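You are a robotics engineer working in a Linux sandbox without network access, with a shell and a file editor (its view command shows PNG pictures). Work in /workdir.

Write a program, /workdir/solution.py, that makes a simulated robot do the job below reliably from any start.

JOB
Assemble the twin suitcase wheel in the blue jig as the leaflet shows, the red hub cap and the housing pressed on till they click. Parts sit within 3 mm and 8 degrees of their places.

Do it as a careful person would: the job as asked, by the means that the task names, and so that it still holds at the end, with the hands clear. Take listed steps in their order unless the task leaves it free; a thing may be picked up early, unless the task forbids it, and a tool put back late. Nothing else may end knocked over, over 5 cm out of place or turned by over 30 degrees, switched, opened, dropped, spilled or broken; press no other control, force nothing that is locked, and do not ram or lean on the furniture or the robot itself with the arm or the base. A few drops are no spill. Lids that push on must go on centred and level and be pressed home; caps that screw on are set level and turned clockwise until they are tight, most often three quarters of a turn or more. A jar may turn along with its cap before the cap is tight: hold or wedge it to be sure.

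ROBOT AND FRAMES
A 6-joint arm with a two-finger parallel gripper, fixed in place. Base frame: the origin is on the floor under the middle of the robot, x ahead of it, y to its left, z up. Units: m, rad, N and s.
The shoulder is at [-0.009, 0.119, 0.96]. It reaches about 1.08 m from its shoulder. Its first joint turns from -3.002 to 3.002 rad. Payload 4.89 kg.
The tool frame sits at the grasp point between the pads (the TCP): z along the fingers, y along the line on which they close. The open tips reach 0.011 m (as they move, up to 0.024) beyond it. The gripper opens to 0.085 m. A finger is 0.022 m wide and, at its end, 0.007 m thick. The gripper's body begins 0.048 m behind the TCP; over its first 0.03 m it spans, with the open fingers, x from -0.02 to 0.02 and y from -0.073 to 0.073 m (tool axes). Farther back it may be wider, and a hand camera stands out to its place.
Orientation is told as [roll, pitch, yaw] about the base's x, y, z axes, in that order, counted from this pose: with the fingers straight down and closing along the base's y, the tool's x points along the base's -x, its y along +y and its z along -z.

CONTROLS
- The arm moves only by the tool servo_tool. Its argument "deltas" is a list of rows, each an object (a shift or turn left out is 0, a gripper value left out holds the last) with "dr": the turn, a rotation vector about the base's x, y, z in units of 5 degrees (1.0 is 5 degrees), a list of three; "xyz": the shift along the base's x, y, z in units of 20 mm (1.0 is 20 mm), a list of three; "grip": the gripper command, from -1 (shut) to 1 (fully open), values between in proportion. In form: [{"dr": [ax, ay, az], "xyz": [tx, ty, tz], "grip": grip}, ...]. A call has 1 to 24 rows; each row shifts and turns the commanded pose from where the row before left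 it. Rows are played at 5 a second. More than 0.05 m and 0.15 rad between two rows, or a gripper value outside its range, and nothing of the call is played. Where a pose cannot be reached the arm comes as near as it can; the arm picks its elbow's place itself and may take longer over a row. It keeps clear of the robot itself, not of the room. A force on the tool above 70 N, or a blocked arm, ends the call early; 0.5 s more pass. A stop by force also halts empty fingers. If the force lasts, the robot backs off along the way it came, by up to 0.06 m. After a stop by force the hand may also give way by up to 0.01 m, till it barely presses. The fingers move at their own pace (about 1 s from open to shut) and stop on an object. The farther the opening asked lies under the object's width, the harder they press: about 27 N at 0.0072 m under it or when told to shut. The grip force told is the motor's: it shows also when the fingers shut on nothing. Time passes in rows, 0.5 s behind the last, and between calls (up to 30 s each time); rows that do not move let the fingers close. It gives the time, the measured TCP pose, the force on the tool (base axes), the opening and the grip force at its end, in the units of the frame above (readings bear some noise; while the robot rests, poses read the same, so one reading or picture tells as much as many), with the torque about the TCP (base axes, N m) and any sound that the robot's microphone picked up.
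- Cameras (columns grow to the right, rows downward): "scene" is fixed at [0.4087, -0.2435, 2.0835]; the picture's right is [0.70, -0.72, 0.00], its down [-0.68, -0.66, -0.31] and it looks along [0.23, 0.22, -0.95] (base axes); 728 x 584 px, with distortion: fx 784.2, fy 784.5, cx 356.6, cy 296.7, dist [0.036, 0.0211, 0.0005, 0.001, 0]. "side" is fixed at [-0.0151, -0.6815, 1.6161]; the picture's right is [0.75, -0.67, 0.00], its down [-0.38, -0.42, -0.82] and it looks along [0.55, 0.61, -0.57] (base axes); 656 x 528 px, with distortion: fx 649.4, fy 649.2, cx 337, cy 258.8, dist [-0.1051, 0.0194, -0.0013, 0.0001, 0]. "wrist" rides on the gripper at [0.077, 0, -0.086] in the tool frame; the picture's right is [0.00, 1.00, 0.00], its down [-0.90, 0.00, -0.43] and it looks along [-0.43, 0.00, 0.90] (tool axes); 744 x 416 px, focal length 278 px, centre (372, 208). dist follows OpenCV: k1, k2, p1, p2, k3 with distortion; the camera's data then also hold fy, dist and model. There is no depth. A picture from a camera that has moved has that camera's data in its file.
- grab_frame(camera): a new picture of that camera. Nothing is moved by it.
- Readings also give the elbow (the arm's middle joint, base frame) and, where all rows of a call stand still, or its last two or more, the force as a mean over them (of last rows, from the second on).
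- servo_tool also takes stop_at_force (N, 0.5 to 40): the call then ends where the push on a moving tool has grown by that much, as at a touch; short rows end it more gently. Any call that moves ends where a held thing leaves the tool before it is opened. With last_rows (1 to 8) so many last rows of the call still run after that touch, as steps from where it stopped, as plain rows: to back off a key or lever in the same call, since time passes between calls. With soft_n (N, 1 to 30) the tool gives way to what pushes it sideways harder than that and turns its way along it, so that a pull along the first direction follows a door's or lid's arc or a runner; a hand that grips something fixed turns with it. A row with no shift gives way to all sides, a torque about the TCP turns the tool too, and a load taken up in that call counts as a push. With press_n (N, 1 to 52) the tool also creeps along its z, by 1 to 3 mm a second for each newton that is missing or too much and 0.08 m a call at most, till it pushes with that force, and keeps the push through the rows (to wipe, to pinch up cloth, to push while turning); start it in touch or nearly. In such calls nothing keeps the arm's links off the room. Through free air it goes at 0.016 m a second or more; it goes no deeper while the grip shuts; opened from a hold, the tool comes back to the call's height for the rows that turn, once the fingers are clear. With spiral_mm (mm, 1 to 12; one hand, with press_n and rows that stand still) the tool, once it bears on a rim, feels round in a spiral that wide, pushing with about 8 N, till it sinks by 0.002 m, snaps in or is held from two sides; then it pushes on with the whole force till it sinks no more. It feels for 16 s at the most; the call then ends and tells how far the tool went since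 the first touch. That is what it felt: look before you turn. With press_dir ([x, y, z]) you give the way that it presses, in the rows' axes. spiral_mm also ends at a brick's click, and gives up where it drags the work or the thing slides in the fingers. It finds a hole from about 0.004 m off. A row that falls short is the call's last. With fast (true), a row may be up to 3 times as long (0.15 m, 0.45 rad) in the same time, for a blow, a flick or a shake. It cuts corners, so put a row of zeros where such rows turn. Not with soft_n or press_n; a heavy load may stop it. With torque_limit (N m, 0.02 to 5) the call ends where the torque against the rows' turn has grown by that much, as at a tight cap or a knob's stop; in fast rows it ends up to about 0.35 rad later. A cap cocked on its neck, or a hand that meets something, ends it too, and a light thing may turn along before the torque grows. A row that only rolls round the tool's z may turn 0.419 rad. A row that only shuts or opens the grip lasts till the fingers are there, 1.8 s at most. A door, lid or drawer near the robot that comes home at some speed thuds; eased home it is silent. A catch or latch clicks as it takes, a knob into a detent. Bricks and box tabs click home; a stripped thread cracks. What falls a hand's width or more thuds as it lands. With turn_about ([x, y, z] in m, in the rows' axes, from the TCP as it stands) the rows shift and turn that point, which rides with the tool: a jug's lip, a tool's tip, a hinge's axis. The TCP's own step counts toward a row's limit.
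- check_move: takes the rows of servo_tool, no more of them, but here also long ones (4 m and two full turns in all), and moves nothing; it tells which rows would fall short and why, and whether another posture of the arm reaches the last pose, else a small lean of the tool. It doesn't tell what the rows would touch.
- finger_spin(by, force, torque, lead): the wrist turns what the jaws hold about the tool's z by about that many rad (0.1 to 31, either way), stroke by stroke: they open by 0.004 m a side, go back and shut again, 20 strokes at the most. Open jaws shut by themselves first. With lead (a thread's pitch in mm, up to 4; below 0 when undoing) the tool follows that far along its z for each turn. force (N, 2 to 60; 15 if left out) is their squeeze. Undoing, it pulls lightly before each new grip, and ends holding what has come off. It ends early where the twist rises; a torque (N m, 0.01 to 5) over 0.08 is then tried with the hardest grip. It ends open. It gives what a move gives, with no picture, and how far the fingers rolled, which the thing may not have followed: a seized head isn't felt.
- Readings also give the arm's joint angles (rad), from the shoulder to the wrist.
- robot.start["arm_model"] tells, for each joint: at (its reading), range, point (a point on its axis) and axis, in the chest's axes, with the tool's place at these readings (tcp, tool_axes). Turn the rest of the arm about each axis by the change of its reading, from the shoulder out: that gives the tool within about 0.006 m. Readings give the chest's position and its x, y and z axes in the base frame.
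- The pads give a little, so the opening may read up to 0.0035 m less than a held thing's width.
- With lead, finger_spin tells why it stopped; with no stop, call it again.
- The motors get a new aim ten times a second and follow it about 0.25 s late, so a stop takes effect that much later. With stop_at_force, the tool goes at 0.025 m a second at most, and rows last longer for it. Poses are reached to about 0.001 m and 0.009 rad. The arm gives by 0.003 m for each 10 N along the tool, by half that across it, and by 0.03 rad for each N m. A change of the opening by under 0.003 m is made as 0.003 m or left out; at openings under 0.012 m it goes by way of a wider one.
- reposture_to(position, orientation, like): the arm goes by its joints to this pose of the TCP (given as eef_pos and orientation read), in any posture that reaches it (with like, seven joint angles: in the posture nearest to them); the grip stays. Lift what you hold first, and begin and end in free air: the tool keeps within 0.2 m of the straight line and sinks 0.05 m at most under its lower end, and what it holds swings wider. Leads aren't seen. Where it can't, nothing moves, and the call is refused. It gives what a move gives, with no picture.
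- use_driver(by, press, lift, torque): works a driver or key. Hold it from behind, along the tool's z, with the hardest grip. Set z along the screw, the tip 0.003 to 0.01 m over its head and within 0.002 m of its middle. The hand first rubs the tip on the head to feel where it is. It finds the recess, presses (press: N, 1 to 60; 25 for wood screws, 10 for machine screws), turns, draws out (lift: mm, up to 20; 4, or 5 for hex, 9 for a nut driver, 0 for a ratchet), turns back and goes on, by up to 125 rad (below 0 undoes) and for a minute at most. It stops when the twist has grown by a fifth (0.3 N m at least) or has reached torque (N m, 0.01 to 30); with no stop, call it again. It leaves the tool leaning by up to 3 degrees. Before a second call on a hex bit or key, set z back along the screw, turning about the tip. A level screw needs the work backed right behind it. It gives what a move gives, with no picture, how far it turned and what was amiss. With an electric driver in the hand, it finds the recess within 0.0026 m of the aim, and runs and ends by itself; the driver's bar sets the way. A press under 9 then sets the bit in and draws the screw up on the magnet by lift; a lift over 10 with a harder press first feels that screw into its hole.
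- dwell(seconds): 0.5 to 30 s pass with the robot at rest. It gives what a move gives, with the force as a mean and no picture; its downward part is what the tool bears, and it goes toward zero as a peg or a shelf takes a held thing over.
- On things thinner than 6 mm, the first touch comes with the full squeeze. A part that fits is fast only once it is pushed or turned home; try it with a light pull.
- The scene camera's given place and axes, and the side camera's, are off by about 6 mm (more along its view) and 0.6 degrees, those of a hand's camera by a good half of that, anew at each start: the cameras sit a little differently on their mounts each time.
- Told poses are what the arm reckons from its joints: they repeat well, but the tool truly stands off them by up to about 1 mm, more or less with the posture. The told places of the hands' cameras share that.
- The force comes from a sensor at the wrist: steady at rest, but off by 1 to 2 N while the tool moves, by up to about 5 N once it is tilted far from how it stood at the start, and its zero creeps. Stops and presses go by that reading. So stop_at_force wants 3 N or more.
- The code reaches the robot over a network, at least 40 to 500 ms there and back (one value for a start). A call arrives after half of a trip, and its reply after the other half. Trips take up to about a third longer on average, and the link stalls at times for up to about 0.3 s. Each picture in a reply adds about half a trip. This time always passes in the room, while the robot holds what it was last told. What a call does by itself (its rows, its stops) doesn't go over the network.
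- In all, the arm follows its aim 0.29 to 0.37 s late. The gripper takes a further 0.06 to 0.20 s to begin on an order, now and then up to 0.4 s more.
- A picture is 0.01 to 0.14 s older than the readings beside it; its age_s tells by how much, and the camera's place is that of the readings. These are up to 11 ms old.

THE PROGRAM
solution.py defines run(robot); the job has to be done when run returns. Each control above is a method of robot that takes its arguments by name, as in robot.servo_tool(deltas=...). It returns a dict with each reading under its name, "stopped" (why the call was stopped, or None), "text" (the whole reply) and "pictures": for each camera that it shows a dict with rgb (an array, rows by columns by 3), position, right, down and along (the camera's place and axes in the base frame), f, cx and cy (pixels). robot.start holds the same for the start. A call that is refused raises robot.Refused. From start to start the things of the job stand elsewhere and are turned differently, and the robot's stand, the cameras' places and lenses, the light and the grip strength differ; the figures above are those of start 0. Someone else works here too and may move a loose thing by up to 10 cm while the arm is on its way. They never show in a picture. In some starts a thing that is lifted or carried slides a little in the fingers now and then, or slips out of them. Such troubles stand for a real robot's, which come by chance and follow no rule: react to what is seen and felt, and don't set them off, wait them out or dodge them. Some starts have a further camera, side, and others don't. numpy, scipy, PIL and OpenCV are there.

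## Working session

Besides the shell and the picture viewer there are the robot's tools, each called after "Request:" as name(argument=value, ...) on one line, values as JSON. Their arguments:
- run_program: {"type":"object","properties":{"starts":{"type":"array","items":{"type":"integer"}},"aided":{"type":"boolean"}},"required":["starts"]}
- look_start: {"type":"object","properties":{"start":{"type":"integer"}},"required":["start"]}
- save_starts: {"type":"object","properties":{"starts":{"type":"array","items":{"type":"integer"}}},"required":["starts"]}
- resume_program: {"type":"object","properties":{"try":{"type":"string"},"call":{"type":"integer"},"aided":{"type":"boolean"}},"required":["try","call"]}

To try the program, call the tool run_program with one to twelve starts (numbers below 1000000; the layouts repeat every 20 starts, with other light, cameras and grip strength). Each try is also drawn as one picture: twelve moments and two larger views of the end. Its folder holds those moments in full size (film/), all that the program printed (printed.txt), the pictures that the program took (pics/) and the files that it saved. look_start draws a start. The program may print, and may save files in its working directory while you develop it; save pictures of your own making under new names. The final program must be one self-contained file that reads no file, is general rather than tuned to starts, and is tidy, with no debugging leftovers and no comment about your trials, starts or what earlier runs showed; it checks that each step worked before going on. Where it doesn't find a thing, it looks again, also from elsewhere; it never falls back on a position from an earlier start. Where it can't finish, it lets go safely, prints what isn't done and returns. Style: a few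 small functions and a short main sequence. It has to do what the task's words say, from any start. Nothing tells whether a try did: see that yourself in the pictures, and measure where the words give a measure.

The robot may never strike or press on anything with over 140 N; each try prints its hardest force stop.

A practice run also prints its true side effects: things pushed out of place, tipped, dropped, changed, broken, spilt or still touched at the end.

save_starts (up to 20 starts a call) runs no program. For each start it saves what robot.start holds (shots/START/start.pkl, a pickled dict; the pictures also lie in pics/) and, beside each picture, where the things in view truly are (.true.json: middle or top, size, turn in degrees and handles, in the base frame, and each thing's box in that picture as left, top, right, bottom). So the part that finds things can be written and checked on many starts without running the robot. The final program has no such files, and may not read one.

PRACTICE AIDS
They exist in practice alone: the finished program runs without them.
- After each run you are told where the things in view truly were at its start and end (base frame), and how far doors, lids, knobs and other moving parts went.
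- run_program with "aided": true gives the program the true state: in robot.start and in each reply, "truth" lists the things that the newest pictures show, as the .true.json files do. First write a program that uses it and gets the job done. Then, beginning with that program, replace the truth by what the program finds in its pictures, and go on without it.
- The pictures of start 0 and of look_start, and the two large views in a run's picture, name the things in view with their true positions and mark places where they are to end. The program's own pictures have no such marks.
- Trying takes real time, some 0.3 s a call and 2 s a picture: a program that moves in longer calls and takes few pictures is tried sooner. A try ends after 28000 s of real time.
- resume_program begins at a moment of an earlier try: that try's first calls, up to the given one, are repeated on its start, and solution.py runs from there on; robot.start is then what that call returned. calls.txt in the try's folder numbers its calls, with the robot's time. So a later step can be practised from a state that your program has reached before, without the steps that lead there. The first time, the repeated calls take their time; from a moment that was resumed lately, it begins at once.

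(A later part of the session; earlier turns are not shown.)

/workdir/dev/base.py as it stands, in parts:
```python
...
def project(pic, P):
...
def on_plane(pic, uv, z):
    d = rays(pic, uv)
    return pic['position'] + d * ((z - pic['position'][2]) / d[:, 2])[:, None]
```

Request:
run_program(starts=[14], aided=true)

```text
start 14: the program ran to its end; ended at 332 s after 210 calls; force stops 0; side effects: none; picture: runs/003_start14/film.png
truly, at the start (base frame, m): axle pin middle [0.553, 0.347, 0.766], turned 32.0 degrees; suitcase wheel middle [0.595, 0.003, 0.746], turned 84.0 degrees; suitcase wheel middle [0.715, 0.326, 0.746], turned 26.0 degrees; wheel fork middle [0.699, -0.136, 0.768], turned -5.0 degrees; thrust bearing middle [0.618, -0.124, 0.763], turned -5.0 degrees; hub cap middle [0.489, -0.179, 0.746], turned -154.0 degrees; wheel housing middle [0.482, -0.009, 0.76], turned 10.0 degrees; roll of webbing middle [0.54, 0.555, 0.75], turned -90.0 degrees; packet of rings middle [0.665, 0.55, 0.75], turned 4.0 degrees; leaflet middle [0.918, 0.093, 0.873], turned -103.0 degrees
truly, at the end (base frame, m): axle pin middle [0.553, 0.347, 0.766], turned 32.0 degrees; suitcase wheel middle [0.595, 0.003, 0.746], turned 84.0 degrees; suitcase wheel middle [0.715, 0.326, 0.746], turned 26.0 degrees; wheel fork middle [0.699, -0.136, 0.768], turned -5.0 degrees; thrust bearing middle [0.618, -0.124, 0.763], turned -5.0 degrees; hub cap middle [0.489, -0.179, 0.746], turned -154.0 degrees; wheel housing middle [0.482, -0.009, 0.76], turned 10.0 degrees; fork rest middle [0.658, -0.127, 0.751], turned -95.0 degrees; leaflet middle [0.918, 0.093, 0.873], turned -103.0 degrees
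truly, parts that move: white card box inner wall turns from 90 (shut) to 0 (open) degrees: -0 at the start, -0 to -0 on the way, -0 at the end; white card box wall top turns from 90 (shut) to 0 (open) degrees: -0 at the start, -0 to -0 on the way, -0 at the end; white card box front wall turns from 90 (shut) to 0 (open) degrees: -0 at the start, -0 to -0 on the way, -0 at the end; white card box left front ear turns from 90 (shut) to 0 (open) degrees: -0 at the start, -0 to -0 on the way, -0 at the end; white card box right front ear turns from 90 (shut) to 0 (open) degrees: -0 at the start, -0 to -0 on the way, -0 at the end; stapler arm turns from 0 (shut) to 9 (open) degrees: -0 at the start, -0 to -0 on the way, -0 at the end
319 0.78 ] [0.722 0.319 0.78 ] [0.394, 0.819, 0.0, 1.506, 2.501, 1.969, 1.145]
fork0 [ 0.731 -0.136  0.818] [ 0.73  -0.137  0.817] [-0.347, 0.862, 0.0, 1.127, 1.58, 1.714, -0.319]
fork1 [ 0.709 -0.136  0.802] [ 0.708 -0.137  0.803] [-0.487, 0.597, 0.0, 1.963, 2.95, 1.372, -0.452]
fork2 [ 0.699 -0.126  0.802] [ 0.699 -0.127  0.802] [-0.543, 0.67, 0.0, 1.59, 2.03, 1.201, -2.154]
fork3 [ 0.699 -0.146  0.802] [ 0.699 -0.145  0.802] [-0.281, 0.658, 0.0, 1.735, 2.522, 1.981, 1.267]
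fork4 [ 0.706 -0.129  0.802] [ 0.706 -0.129  0.802] [-0.562, 0.6, 0.0, 1.84, 2.541, 1.141, -1.319]
fork5 [ 0.706 -0.143  0.802] [ 0.706 -0.143  0.801] [-0.358, 0.623, 0.0, 1.915, 2.937, 1.744, 0.391]
bear0 [ 0.65  -0.124  0.813] [ 0.65  -0.124  0.813] [-0.368, 0.693, 0.0, 1.459, 1.742, 1.726, -0.337]
bear1 [ 0.628 -0.124  0.797] [ 0.628 -0.124  0.797] [-0.545, 0.497, 0.0, 2.206, 3.084, 1.347, -0.501]
bear2 [ 0.618 -0.114  0.797] [ 0.618 -0.114  0.798] [-0.595, 0.534, 0.0, 1.845, 2.124, 1.216, -2.21]
bear3 [ 0.618 -0.134  0.797] [ 0.619 -0.134  0.798] [-0.297, 0.541, 0.0, 1.986, 2.662, 1.988, 1.248]
bear4 [ 0.625 -0.117  0.797] [ 0.624 -0.116  0.797] [-0.623, 0.478, 0.0, 2.082, 2.634, 1.143, -1.389]
bear5 [ 0.625 -0.131  0.797] [ 0.625 -0.131  0.797] [-0.393, 0.522, 0.0, 2.161, 3.093, 1.733, 0.358]
cap0 [ 0.521 -0.179  0.796] [ 0.522 -0.179  0.796] [-0.538, 0.51, 0.0, 1.852, 1.983, 1.784, -0.492]
cap1 [ 0.499 -0.179  0.78 ] [ 0.499 -0.18   0.78 ] [-0.848, 0.403, 0.0, 2.492, 3.192, 1.248, -0.799]
cap2 [ 0.489 -0.169  0.78 ] [ 0.489 -0.169  0.78 ] [-0.833, 0.401, 0.0, 2.119, 2.19, 1.279, -2.447]
cap3 [ 0.489 -0.189  0.78 ] [ 0.489 -0.189  0.78 ] [-0.513, 0.438, 0.0, 2.342, 3.002, 1.943, 1.014]
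cap4 [ 0.496 -0.172  0.78 ] [ 0.496 -0.173  0.78 ] [-0.904, 0.356, 0.0, 2.335, 2.634, 1.138, -1.703]
cap5 [ 0.496 -0.186  0.78 ] [ 0.496 -0.186  0.78 ] [-0.663, 0.457, 0.0, 2.485, 3.377, 1.621, 0.108]
house0 [ 0.514 -0.009  0.81 ] [ 0.514 -0.01   0.81 ] [-0.262, 0.419, 0.0, 1.939, 1.934, 1.677, -0.243]
house1 [ 0.492 -0.009  0.794] [ 0.492 -0.009  0.795] [-0.447, 0.337, 0.0, 2.628, 3.363, 1.384, -0.41]
house2 [0.482 0.001 0.794] [0.481 0.    0.794] [-0.552, 0.26, 0.0, 2.327, 2.346, 1.204, -2.171]
house3 [ 0.482 -0.019  0.794] [ 0.483 -0.003  0.879] [-0.339, 0.227, 0.0, 1.981, 1.773, 1.553, -3.061]
house4 [ 0.489 -0.002  0.794] [ 0.489 -0.002  0.794] [-0.583, 0.248, 0.0, 2.541, 2.882, 1.143, -1.349]
house5 [ 0.489 -0.016  0.794] [ 0.489 -0.016  0.794] [-0.225, 0.361, 0.0, 2.543, 3.279, 1.798, 0.52]
```

```bash
cd /workdir && cat > dev/sheet.py <<'EOF'
import sys, pickle, cv2, numpy as np
def sheet(files, out, half=(110,90), scale=2.2, cols=3, centre=(372,208), flip=True):
    ims=[]
    for f in files:
        im=pickle.load(open(f,'rb'))['rgb'][...,::-1] if f.endswith('pkl') else cv2.imread(f)
        c=im[max(0,centre[1]-half[1]):centre[1]+half[1],centre[0]-half[0]:centre[0]+half[0]]
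        if flip: c=c[::-1,::-1]
        ims.append(cv2.resize(np.ascontiguousarray(c),None,fx=scale,fy=scale,interpolation=cv2.INTER_CUBIC))
    while len(ims)%cols: ims.append(ims[0]*0)
    cv2.imwrite(out,np.vstack([np.hstack(ims[i:i+cols]) for i in range(0,len(ims),cols)]))
EOF
python3 -c "
import sys; sys.path.insert(0,'dev')
from sheet import *
D='runs/003_start14'
sheet([f'{D}/jig{k}.pkl' for k in range(6)],'view/jig.png',(150,130),1.8)
sheet([f'{D}/fork{k}.pkl' for k in range(6)],'view/fork.png',(110,100),2.4)
sheet([f'{D}/house{k}.pkl' for k in range(6)],'view/house.png',(100,90),2.4)
sheet([f'{D}/bear{k}.pkl' for k in range(6)],'view/bear.png',(60,55),4)
sheet([f'{D}/{n}{k}.pkl' for n in ('pin','wheel','cap') for k in range(3)],'view/small.png',(70,60),3)
"
```

```text
(no output)
```

View /workdir/view/jig.png

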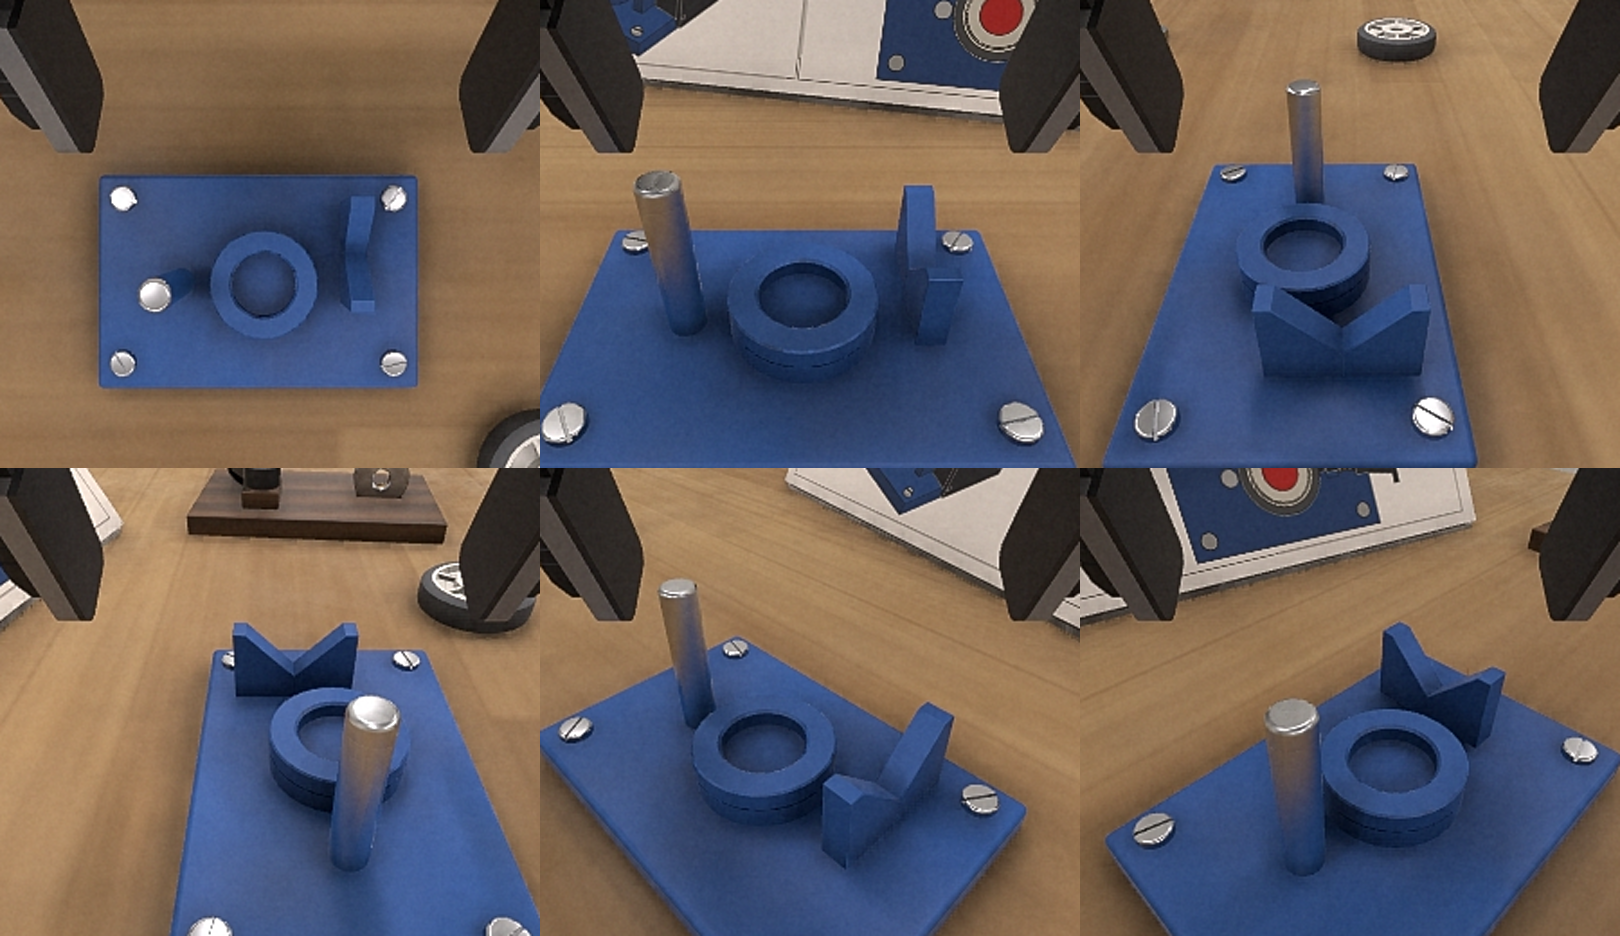

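View /workdir/view/fork.png

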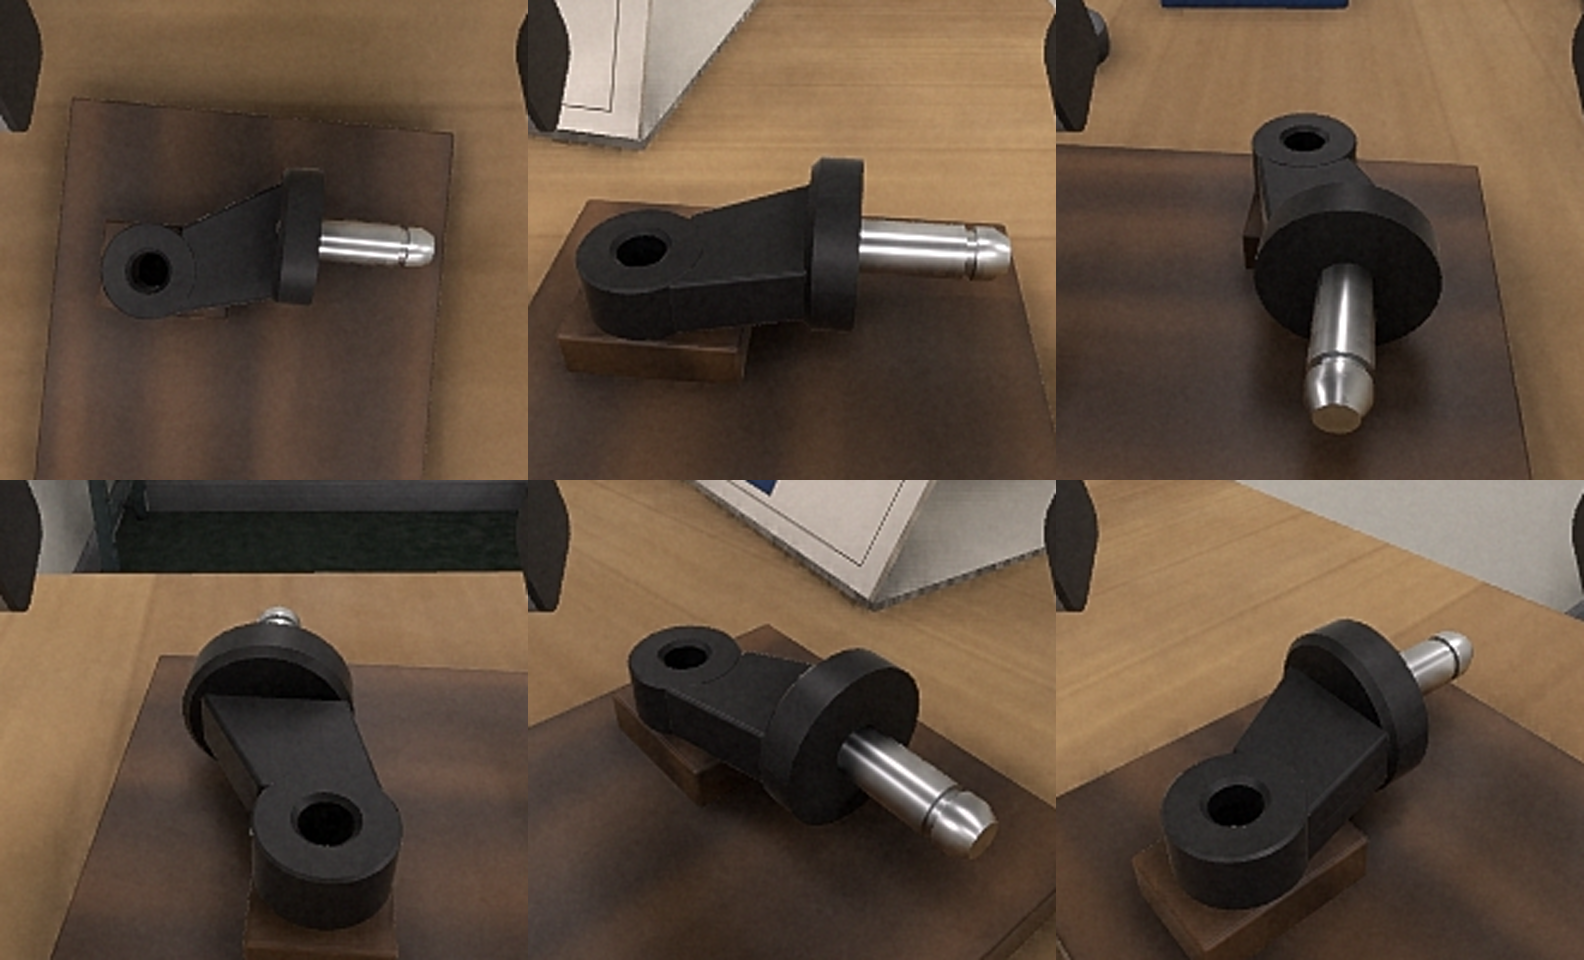

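View /workdir/view/house.png

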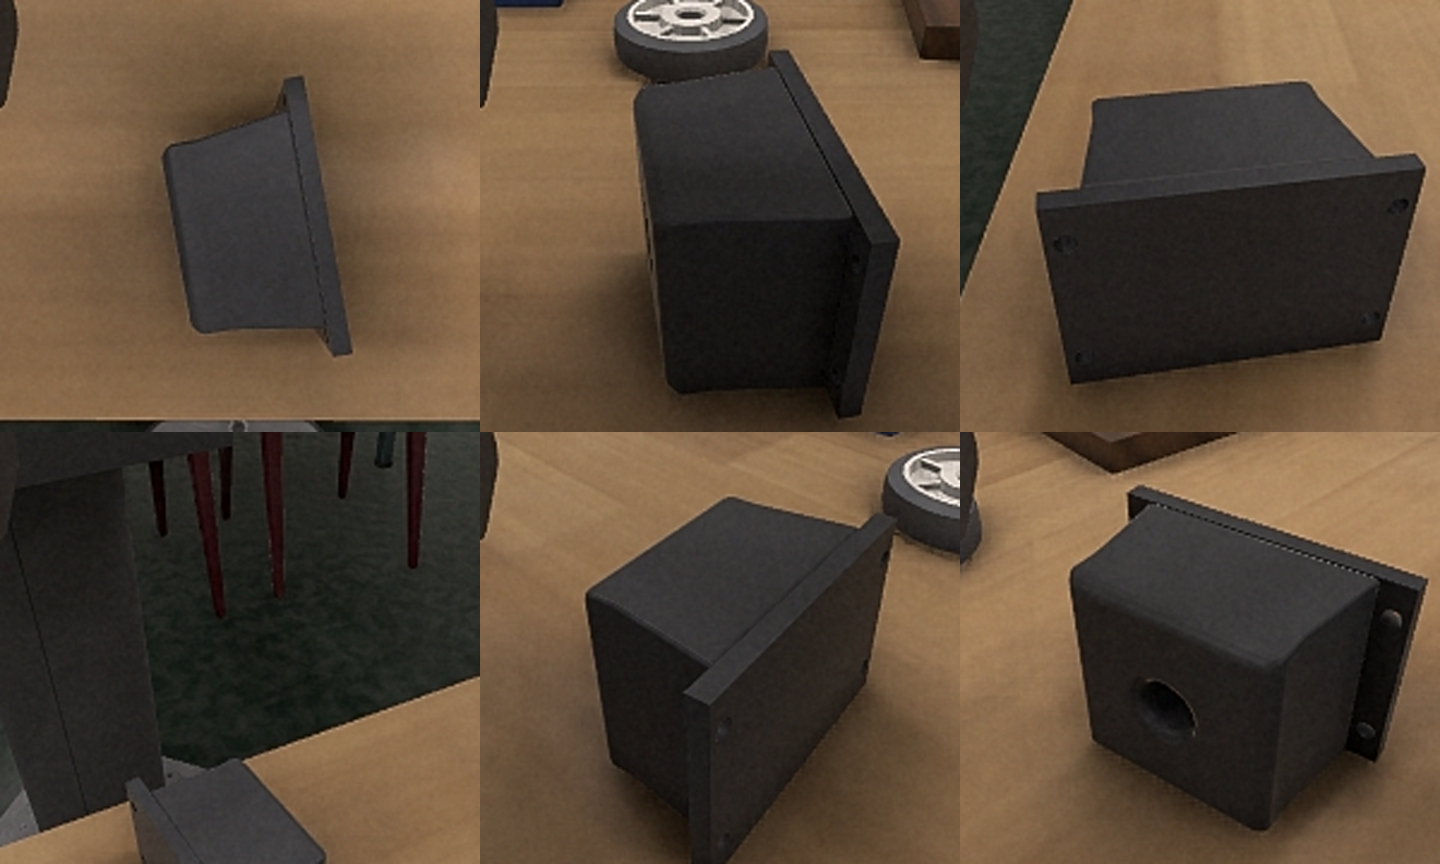

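View /workdir/view/bear.png

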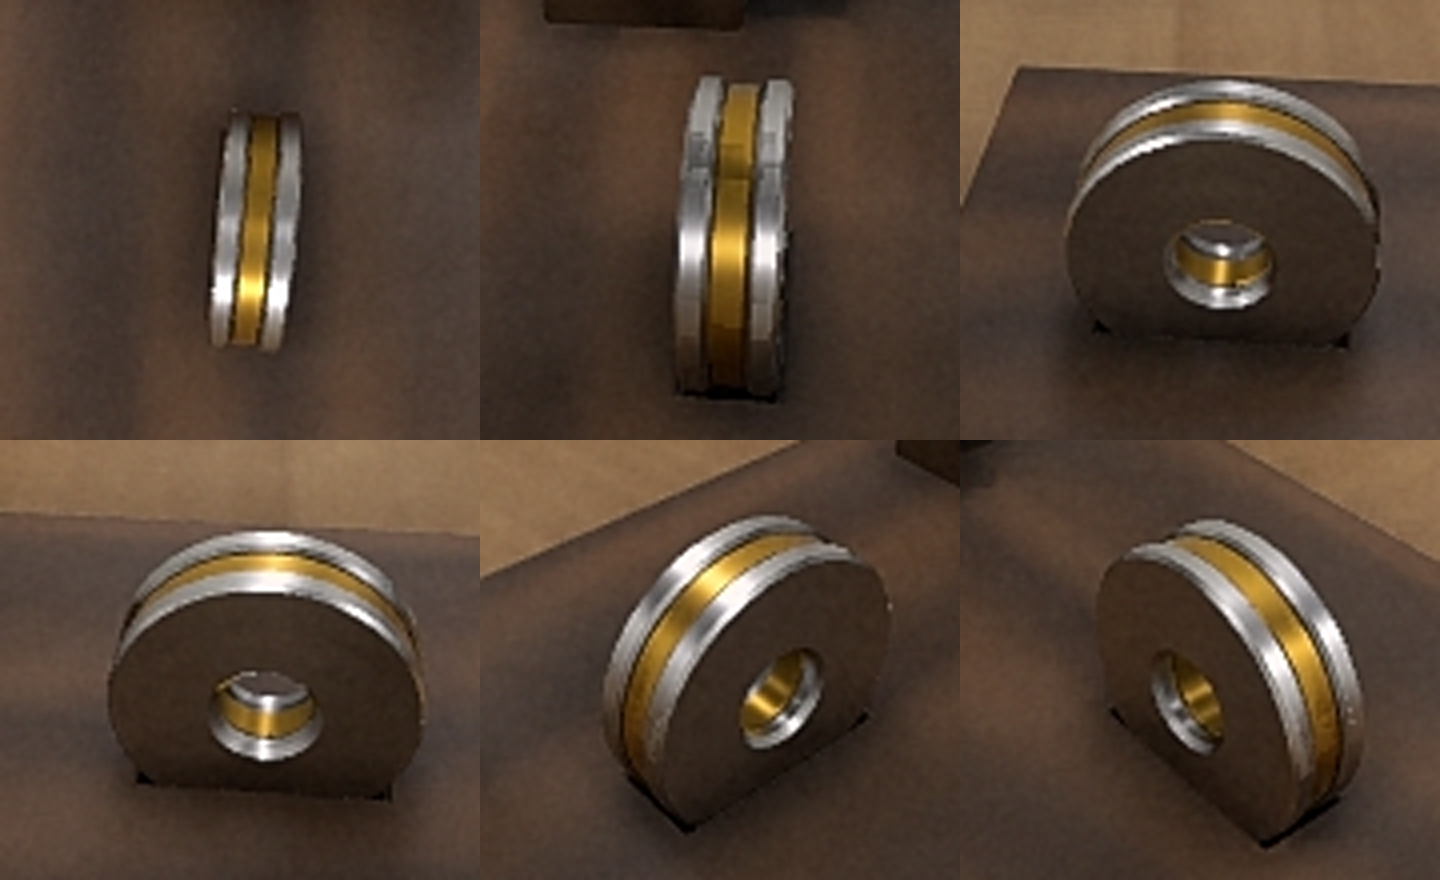

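View /workdir/view/small.png

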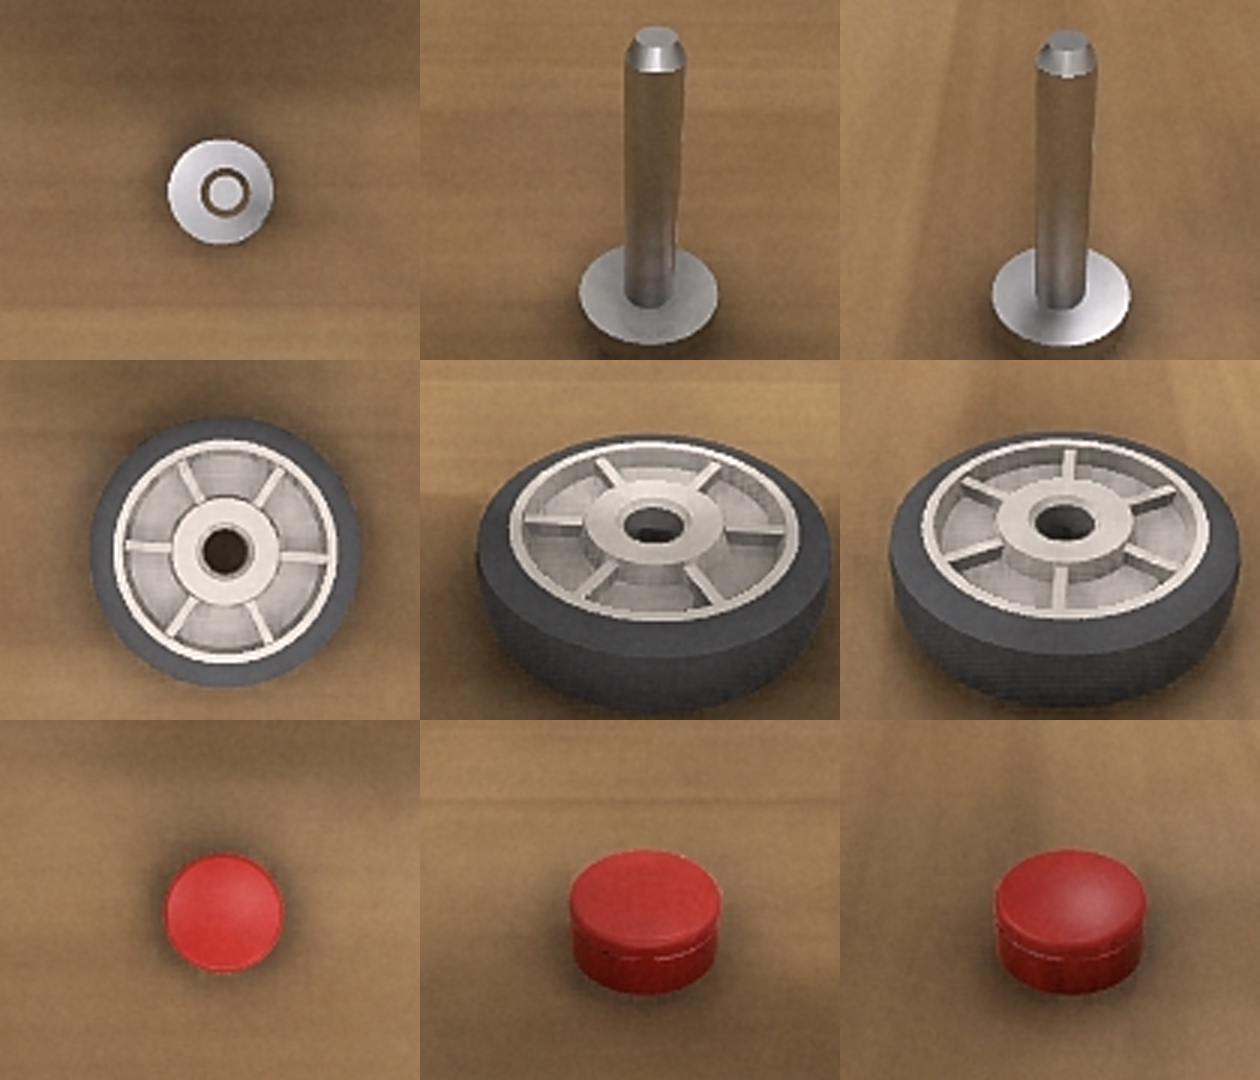

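```bash
cd /workdir && cat > dev/cal0.py <<'EOF'
import sys; sys.path.insert(0,'dev')
from base import *
from scipy.optimize import least_squares
D='runs/003_start14'
pics=[pickle.load(open(f'{D}/jig{k}.pkl','rb')) for k in range(6)]
def fix(pic,c):
    A=np.c_[pic['right'],pic['down'],pic['along']]
    q=dict(pic); B=A@Rot.from_rotvec(c[3:6]).as_matrix()
    q['position']=pic['position']+A@c[:3]; q['right'],q['down'],q['along']=B.T
    return q
if __name__=='__main__':
    obs=[]
    guess=np.array([[0.683+a*0.03,0.106+b*0.05,0.753] for a in(-1,1) for b in (-1,1)])
    for k,pic in enumerate(pics):
        A=np.c_[pic['right'],pic['down'],pic['along']]
        print(pic['R'].T@(pic['position']-pic['eef']),(pic['R'].T@A).round(4).T.tolist())
        im=pic['rgb'].astype(float)
        b=(im[...,2]-im[...,0])/(im.sum(2)+30)
        m=(b<0.08).astype(np.uint8)
        n,l,st,c=cv2.connectedComponentsWithStats(m,connectivity=4)
        for j,uv in enumerate(project(pic,guess)):
            d=np.linalg.norm(c-uv,axis=1); d[(st[:,4]<50)|(st[:,4]>900)]=1e9; i=d.argmin()
            if d[i]<16: obs.append((k,j,c[i])); print(k,j,c[i].round(1),st[i,4],d[i].round(1))
    def res(x):
        P=x[6:].reshape(4,3)
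        return np.concatenate([project(fix(pics[k],x[:6]),P[j])[0]-uv for k,j,uv in obs]+[x[:3]/0.004*0.5,x[3:6]/0.007*0.5])
    s=least_squares(res,np.r_[np.zeros(6),guess.ravel()],loss='soft_l1',f_scale=0.5,x_scale=0.001)
    print(s.x[:6].round(4),s.x[6:].reshape(4,3).round(4)); print(res(s.x)[:-6].reshape(-1,2).round(2).tolist())
    np.save('dev/cal14.npy',s.x[:6])
EOF
python3 dev/cal0.py
```

```text
[ 0.07713402 -0.0005     -0.08718092] [[-0.0013, 1.0, -0.0026], [-0.9026, -0.0023, -0.4306], [-0.4306, 0.0018, 0.9026]]
[ 0.07676183 -0.0001     -0.08704195] [[-0.0021, 1.0, 0.0009], [-0.9028, -0.0015, -0.4301], [-0.4301, -0.0017, 0.9028]]
[ 0.07713292  0.00023522 -0.08734562] [[-0.0013, 1.0, 0.0005], [-0.9017, -0.0011, -0.4322], [-0.4322, -0.0011, 0.9018]]
[ 0.07596021 -0.0001844  -0.08713658] [[-0.0012, 1.0, 0.0004], [-0.9033, -0.0009, -0.4291], [-0.4291, -0.0008, 0.9033]]
[ 0.07660454 -0.00011666 -0.08712807] [[-0.003, 1.0, 0.0005], [-0.9023, -0.0024, -0.431], [-0.4311, -0.0018, 0.9024]]
[ 0.07642233 -0.00046663 -0.08712416] [[-0.0029, 1.0, 0.0002], [-0.9029, -0.0025, -0.4298], [-0.4299, -0.0014, 0.9029]]
[0. 0. 0. 0. 0. 0.] [[0.653 0.056 0.753]
 [0.653 0.156 0.753]
 [0.713 0.056 0.753]
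 [0.713 0.156 0.753]]
[]
```

```bash
cd /workdir && python3 -c "
import sys; sys.path.insert(0,'dev')
from base import *
D='runs/003_start14'
for k in range(6):
    pic=pickle.load(open(f'{D}/jig{k}.pkl','rb'))
    im=pic['rgb'].astype(float)
    b=(im[...,2]-im[...,0])/(im.sum(2)+30)
    m=(b<0.12).astype(np.uint8)
    n,l,st,c=cv2.connectedComponentsWithStats(m,connectivity=4)
    for i in range(n):
        if 40<st[i,4]<900: print(k,st[i,4],c[i].round(1),on_plane(pic,c[i],0.752).round(4))
"; grep -a "jig" runs/003_start14/printed.txt | head
```

```text
0 165 [302.6 135.4] [[0.6371 0.0582 0.752 ]]
0 161 [453.5 135.5] [[0.6373 0.1608 0.752 ]]
0 292 [435.6 173.6] [[0.6632 0.1486 0.752 ]]
0 164 [302.5 227.2] [[0.6995 0.0578 0.752 ]]
0 176 [453.2 227.2] [[0.6997 0.1606 0.752 ]]
1 441 [254.2 102.8] [[0.6364 0.0581 0.752 ]]
1 431 [508.5 102.4] [[0.6365 0.1599 0.752 ]]
1 78 [323.5 302.5] [[0.8484 0.0569 0.752 ]]
1 88 [314.4 367. ] [[ 1.1683 -0.0038  0.752 ]]
2 413 [479.6 104.6] [[0.6418 0.0589 0.752 ]]
2 412 [325.2 106.2] [[0.7043 0.059  0.752 ]]
2 504 [ 13.7 132.4] [[0.843  0.0701 0.752 ]]
3 544 [405.3  75. ] [[0.6978 0.1652 0.752 ]]
3 531 [238.2  74.9] [[0.6357 0.1652 0.752 ]]
3 161 [591.5 242.1] [[0.8363 0.051  0.752 ]]
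3 257 [677.  322.8] [[ 1.0412 -0.1221  0.752 ]]
4 629 [368.6  53.6] [[0.6396 0.0575 0.752 ]]
4 390 [ 16.9 193.4] [[ 0.826  -0.0291  0.752 ]]
4 132 [187.4 264.8] [[0.8488 0.0648 0.752 ]]
5 776 [385.9  23.8] [[0.6348 0.1624 0.752 ]]
5 313 [480.9 136.9] [[0.6971 0.1625 0.752 ]]
5 105 [661.9 259.8] [[0.8954 0.204  0.752 ]]
5 81 [449.5 296.6] [[0.8435 0.0514 0.752 ]]
5 54 [364.1 314.2] [[ 0.8201 -0.0417  0.752 ]]
5 98 [470.7 362.8] [[ 1.1301 -0.09    0.752 ]]
{'axle pin': array([0.553, 0.347, 0.766]), 'suitcase wheel': array([0.715, 0.326, 0.746]), 'wheel fork': array([ 0.699, -0.136,  0.768]), 'thrust bearing': array([ 0.618, -0.124,  0.763]), 'hub cap': array([ 0.489, -0.179,  0.746]), 'wheel housing': array([ 0.482, -0.009,  0.76 ]), 'roll of webbing': array([0.54 , 0.555, 0.75 ]), 'packet of rings': array([0.665, 0.55 , 0.75 ]), 'leaflet': array([0.918, 0.093, 0.873]), 'jig': array([0.68590295, 0.10588925, 0.765     ])}
jig0 [0.718 0.106 0.83 ] [0.718 0.105 0.83 ] [-0.038, 0.81, 0.0, 1.185, 1.56, 1.587, -0.035]
jig1 [0.684 0.106 0.809] [0.684 0.106 0.809] [-0.054, 0.552, 0.0, 2.047, 3.032, 1.548, -0.049]
jig2 [0.686 0.104 0.809] [0.686 0.105 0.809] [-0.211, 0.583, 0.0, 1.772, 2.258, 1.145, -1.796]
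jig3 [0.686 0.108 0.809] [0.686 0.108 0.809] [0.119, 0.649, 0.0, 1.66, 2.253, 2.004, 1.7]
jig4 [0.685 0.105 0.809] [0.685 0.105 0.808] [-0.188, 0.538, 0.0, 2.0, 2.798, 1.211, -0.922]
jig5 [0.685 0.107 0.809] [0.685 0.107 0.809] [0.082, 0.586, 0.0, 1.915, 2.793, 1.901, 0.817]
```

```bash
cd /workdir && cat > dev/edge.py <<'EOF'
from base import *
from scipy.spatial import ConvexHull
from scipy.ndimage import map_coordinates
from scipy.optimize import least_squares
def ring(r, h, axis=2, at=(0, 0), n=32):
    a = np.arange(n) * 2 * np.pi / n
    return np.insert(np.c_[at[0] + r * np.cos(a), at[1] + r * np.sin(a)], axis, h, axis=1)
def turned(profile, axis=2, at=(0, 0)):
    return np.vstack([ring(r, h, axis, at) for r, h in profile])
def prism(outline, lo, hi, axis=2):
    return np.vstack([np.insert(np.array(outline, float), axis, h, axis=1) for h in (lo, hi)])
def box(x, y, z):
    return np.array([(a, b, c) for a in x for b in y for c in z], float)
class Shape:
    """mm in, m inside"""
    def __init__(s, solids, holes=()):
        s.solids = solids; s.holes = holes; s.planes = []; rows = []; s.index = []; off = 0
        for pts in solids:
            h = ConvexHull(pts / 1000)
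            s.planes.append(np.unique(h.equations.round(6), axis=0))
            for i, nb in enumerate(h.neighbors):
                for j in nb[nb > i]:
                    n1, n2 = h.equations[i, :3], h.equations[j, :3]
                    if n1 @ n2 > 0.9999: continue
                    a, b = np.intersect1d(h.simplices[i], h.simplices[j])
                    s._add(rows, pts[a], pts[b], off + a, off + b, n1, n2, n1 @ n2 < 0.93)
            off += len(pts)
        for pts, n in holes:
            for a in range(len(pts)):
                b = (a + 1) % len(pts)
                s._add(rows, pts[a], pts[b], off + a, off + b, n, n, True)
            off += len(pts)
        rows = np.array(rows); s.index = np.array(s.index)
        s.P, s.T, s.N1, s.N2, s.sharp, s.len = rows[:, :3], rows[:, 3:6], rows[:, 6:9], rows[:, 9:12], rows[:, 12] > 0, rows[:, 13]
    def _add(s, rows, a, b, ia, ib, n1, n2, sharp):
        L = np.linalg.norm(b - a); k = int(np.ceil(L / 1.5))
        for t in (np.arange(k) + 0.5) / k:
            rows.append(np.r_[(a + t * (b - a)) / 1000, (b - a) / L, n1, n2, sharp, L / k]); s.index.append((ia, ib, t))
    def points_like(s, solids, holes):
        V = np.vstack(list(solids) + [h[0] for h in holes]) / 1000
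        a, b, t = s.index[:, 0].astype(int), s.index[:, 1].astype(int), s.index[:, 2:]
        return V[a] * (1 - t) + V[b] * t
    def hides(s, P, eye):
        d = eye - P; L = np.linalg.norm(d, axis=1, keepdims=True); d = d / L
        out = np.zeros(len(P), bool)
        for pl in s.planes:
            num = -(P @ pl[:, :3].T + pl[:, 3] + 0.00008); den = d @ pl[:, :3].T
            t = num / np.where(abs(den) < 1e-9, 1e-9, den)
            out |= np.where(den < 0, t, 0).max(1) < np.minimum(np.where(den >= 0, t, 9).min(1), L[:, 0])
        return out
    def visible(s, eye):
        v = eye - s.P
        f1, f2 = (v * s.N1).sum(1) > 0, (v * s.N2).sum(1) > 0
        i = np.nonzero((f1 != f2) | (s.sharp & f1))[0]
        return i[~s.hides(s.P[i], eye)]
def pose(x, y, z, yaw=0, pitch=0, roll=0):
    T = np.eye(4); T[:3, :3] = Rot.from_euler('xyz', [roll, pitch, yaw]).as_matrix(); T[:3, 3] = x, y, z; return T
def app(T, P): return P @ T[:3, :3].T + T[:3, 3]
def fix(pic, c):
    A = np.c_[pic['right'], pic['down'], pic['along']]
    q = dict(pic); B = A @ Rot.from_rotvec(c[3:6]).as_matrix()
    q['position'] = pic['position'] + A @ c[:3]; q['right'], q['down'], q['along'] = B.T
    return q
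def prep(pic):
    pic['img'] = cv2.GaussianBlur(np.sqrt(pic['rgb'].astype(np.float32) + 4), (0, 0), 0.7); return pic
def match(pic, shape, T, reach):
    i = shape.visible(app(np.linalg.inv(T), pic['position']))
    uv = project(pic, app(T, shape.P[i])); t = project(pic, app(T, shape.P[i] + 1e-4 * shape.T[i])) - uv
    n = t[:, ::-1] * [1, -1] / np.linalg.norm(t, axis=1, keepdims=True)
    k = np.arange(-reach - 1, reach + 1.01, 0.25)
    prof = 0
    for side in (-1, 0, 1):
        q = (uv[:, None] + k[None, :, None] * n[:, None] + side * n[:, None, ::-1] * [1, -1]).astype(np.float32)
        prof = prof + cv2.remap(pic['img'], q[..., 0], q[..., 1], cv2.INTER_CUBIC, borderMode=cv2.BORDER_REPLICATE) / 3
    g = np.linalg.norm(prof[:, 4:] - prof[:, :-4], axis=2); k = k[2:-2]
    peak = np.zeros_like(g); peak[:, 1:-1] = g[:, 1:-1] * ((g[:, 1:-1] >= g[:, :-2]) & (g[:, 1:-1] >= g[:, 2:]))
    j = (np.sqrt(peak) * np.exp(-0.5 * (k / reach) ** 2)).argmax(1)
    w = np.clip(peak[np.arange(len(j)), j] / 0.6 - 0.2, 0, 1)
    H, W = pic['rgb'].shape[:2]
    w *= (uv[:, 0] > 3) & (uv[:, 0] < W - 4) & (uv[:, 1] > 3) & (uv[:, 1] < H - 4)
    return i, uv + k[j, None] * n, n, w
def draw(pic, items, half=(110, 90), scale=3, centre=None, flip=True):
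    im = cv2.resize(np.ascontiguousarray(pic['rgb'][..., ::-1]), None, fx=scale, fy=scale, interpolation=cv2.INTER_CUBIC)
    im = (255 * (im / 255.) ** 0.7).astype(np.uint8)
    for shape, T in items:
        i = shape.visible(app(np.linalg.inv(T), pic['position']))
        uv = project(pic, app(T, shape.P[i]))
        for u, v in (uv + 0.5) * scale - 0.5: cv2.circle(im, (int(round(u)), int(round(v))), 1, (0, 255, 0), -1)
    c = centre or (372, 208)
    im = im[max(0,(c[1] - half[1])) * scale:(c[1] + half[1]) * scale, (c[0] - half[0]) * scale:(c[0] + half[0]) * scale]
    return im[::-1, ::-1] if flip else im
def tile(ims, cols):
    ims = list(ims)
    while len(ims) % cols: ims.append(ims[0] * 0)
    return np.vstack([np.hstack(ims[i:i + cols]) for i in range(0, len(ims), cols)])
def measure(pics, model, dims, T0, cam, free_cam=False, fixed=(), reaches=(8, 6, 4, 3, 2, 1.5, 1.5, 1.5), free_after=0, pose_sigma=(9,9,1e-3,1,1e-4,1e-4)):
    names = [k for k in dims if k not in fixed]; d0 = np.array([dims[k] for k in names], float)
    x = np.r_[np.zeros(6), cam, d0]
    def unpack(x):
        T = T0.copy(); T[:3, :3] = Rot.from_euler('zyx', x[3:6]).as_matrix() @ T0[:3, :3]; T[:3, 3] += x[:3]
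        return T, x[6:12], {**dims, **dict(zip(names, x[12:]))}
    for it, reach in enumerate(reaches):
        T, c, d = unpack(x); sh = Shape(*model(**d))
        M = [match(fix(p, c), sh, T, reach) for p in pics]
        def res(x):
            T, c, d = unpack(x); P = app(T, sh.points_like(*model(**d)))
            r = [((project(fix(p, c), P[i]) - uv) * n).sum(1) * w for p, (i, uv, n, w) in zip(pics, M)]
            return np.concatenate(r)
        def prior(x):
            return np.r_[x[:6] / pose_sigma, (x[6:12] - cam) / (0.004 if free_cam else 1e-6), (x[12:] - d0) / (1.0 if it >= free_after else 0.01)]
        for _ in range(3):
            r = res(x); J = np.array([(res(x + e * 1e-6) - r) / 1e-6 for e in np.eye(len(x))]).T
            pr = prior(x); Jp = np.array([(prior(x + e * 1e-6) - pr) / 1e-6 for e in np.eye(len(x))]).T
            w = 1 / (1 + (r / (reach / 3)) ** 2)
            x = x - np.linalg.solve(J.T @ (J * w[:, None]) + Jp.T @ Jp, J.T @ (w * r) + Jp.T @ pr)
    T, c, d = unpack(x)
    print('median res', np.median(abs(r[r != 0])).round(3), 'n', (r != 0).sum(), 'pose', T[:3, 3].round(4), np.degrees(Rot.from_matrix(T[:3, :3]).as_euler('xyz')).round(2), 'cam', c.round(4))
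    print({k: round(float(v), 2) for k, v in d.items()})
    return T, c, d
EOF
cat > dev/m_jig.py <<'EOF'
import sys; sys.path.insert(0,'dev')
from edge import *
def jig(px,py0,py1,ph,sx,sy0,sy1,sr,sh,R,r,h,posty,postr,posth,vy0,vy1,vx,vw,vtop,vlow,vflat):
    S=[box((-px,px),(py0,py1),(0,ph)), turned([(R,ph),(R,h)]), turned([(postr,ph),(postr,posth)],at=(0,posty))]
    S+=[turned([(sr,ph),(sr,sh)],at=(a,b)) for a in(-sx,sx) for b in (sy0,sy1)]
    for s in (-1,1):
        S.append(prism([(vx,ph),(vx+s*vw,ph),(vx+s*vw,vtop),(vx+s*vflat,vtop),(vx,vlow)],vy0,vy1,axis=1))
    return S,[(ring(r,h),(0,0,1))]
dims=dict(px=40,py0=-58,py1=62,ph=10,sx=31,sy0=-49,sy1=53,sr=4.5,sh=12,R=18,r=11.6,h=22,posty=30,postr=4.5,posth=58,vy0=-36,vy1=-28,vx=10,vw=19,vtop=34,vlow=20,vflat=15)
if __name__=='__main__':
    D='runs/003_start14'
    pics=[prep(pickle.load(open(f'{D}/jig{k}.pkl','rb'))) for k in range(6)]
    T,c,d=measure(pics,jig,dims,pose(0.668,0.1075,0.74),np.zeros(6),True,reaches=(10,10,8,8,6,6,4,4,3,2,1.5,1.5,1.5),pose_sigma=(9,9,1e-5,1,1e-4,1e-4))
    np.save('dev/cal14.npy',c)
    sh=Shape(*jig(**d))
    cv2.imwrite('view/fit.png',tile([draw(fix(p,c),[(sh,T)],(140,130),2,(372,180)) for p in pics],3))
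EOF
time python3 dev/m_jig.py
```

```text
median res 0.253 n 6034 pose [0.6693 0.1102 0.74  ] [ 0.   -0.   -0.27] cam [ 0.004   0.0013  0.0008  0.0009 -0.0051  0.0013]
{'px': 40.56, 'py0': -58.84, 'py1': 63.17, 'ph': 9.19, 'sx': 31.13, 'sy0': -49.09, 'sy1': 53.18, 'sr': 4.45, 'sh': 12.06, 'R': 19.24, 'r': 11.63, 'h': 21.23, 'posty': 31.34, 'postr': 4.97, 'posth': 55.31, 'vy0': -37.24, 'vy1': -29.26, 'vx': 11.22, 'vw': 19.36, 'vtop': 33.89, 'vlow': 18.58, 'vflat': 15.43}
real	0m6.652s
user	0m9.399s
sys	0m0.276s
```

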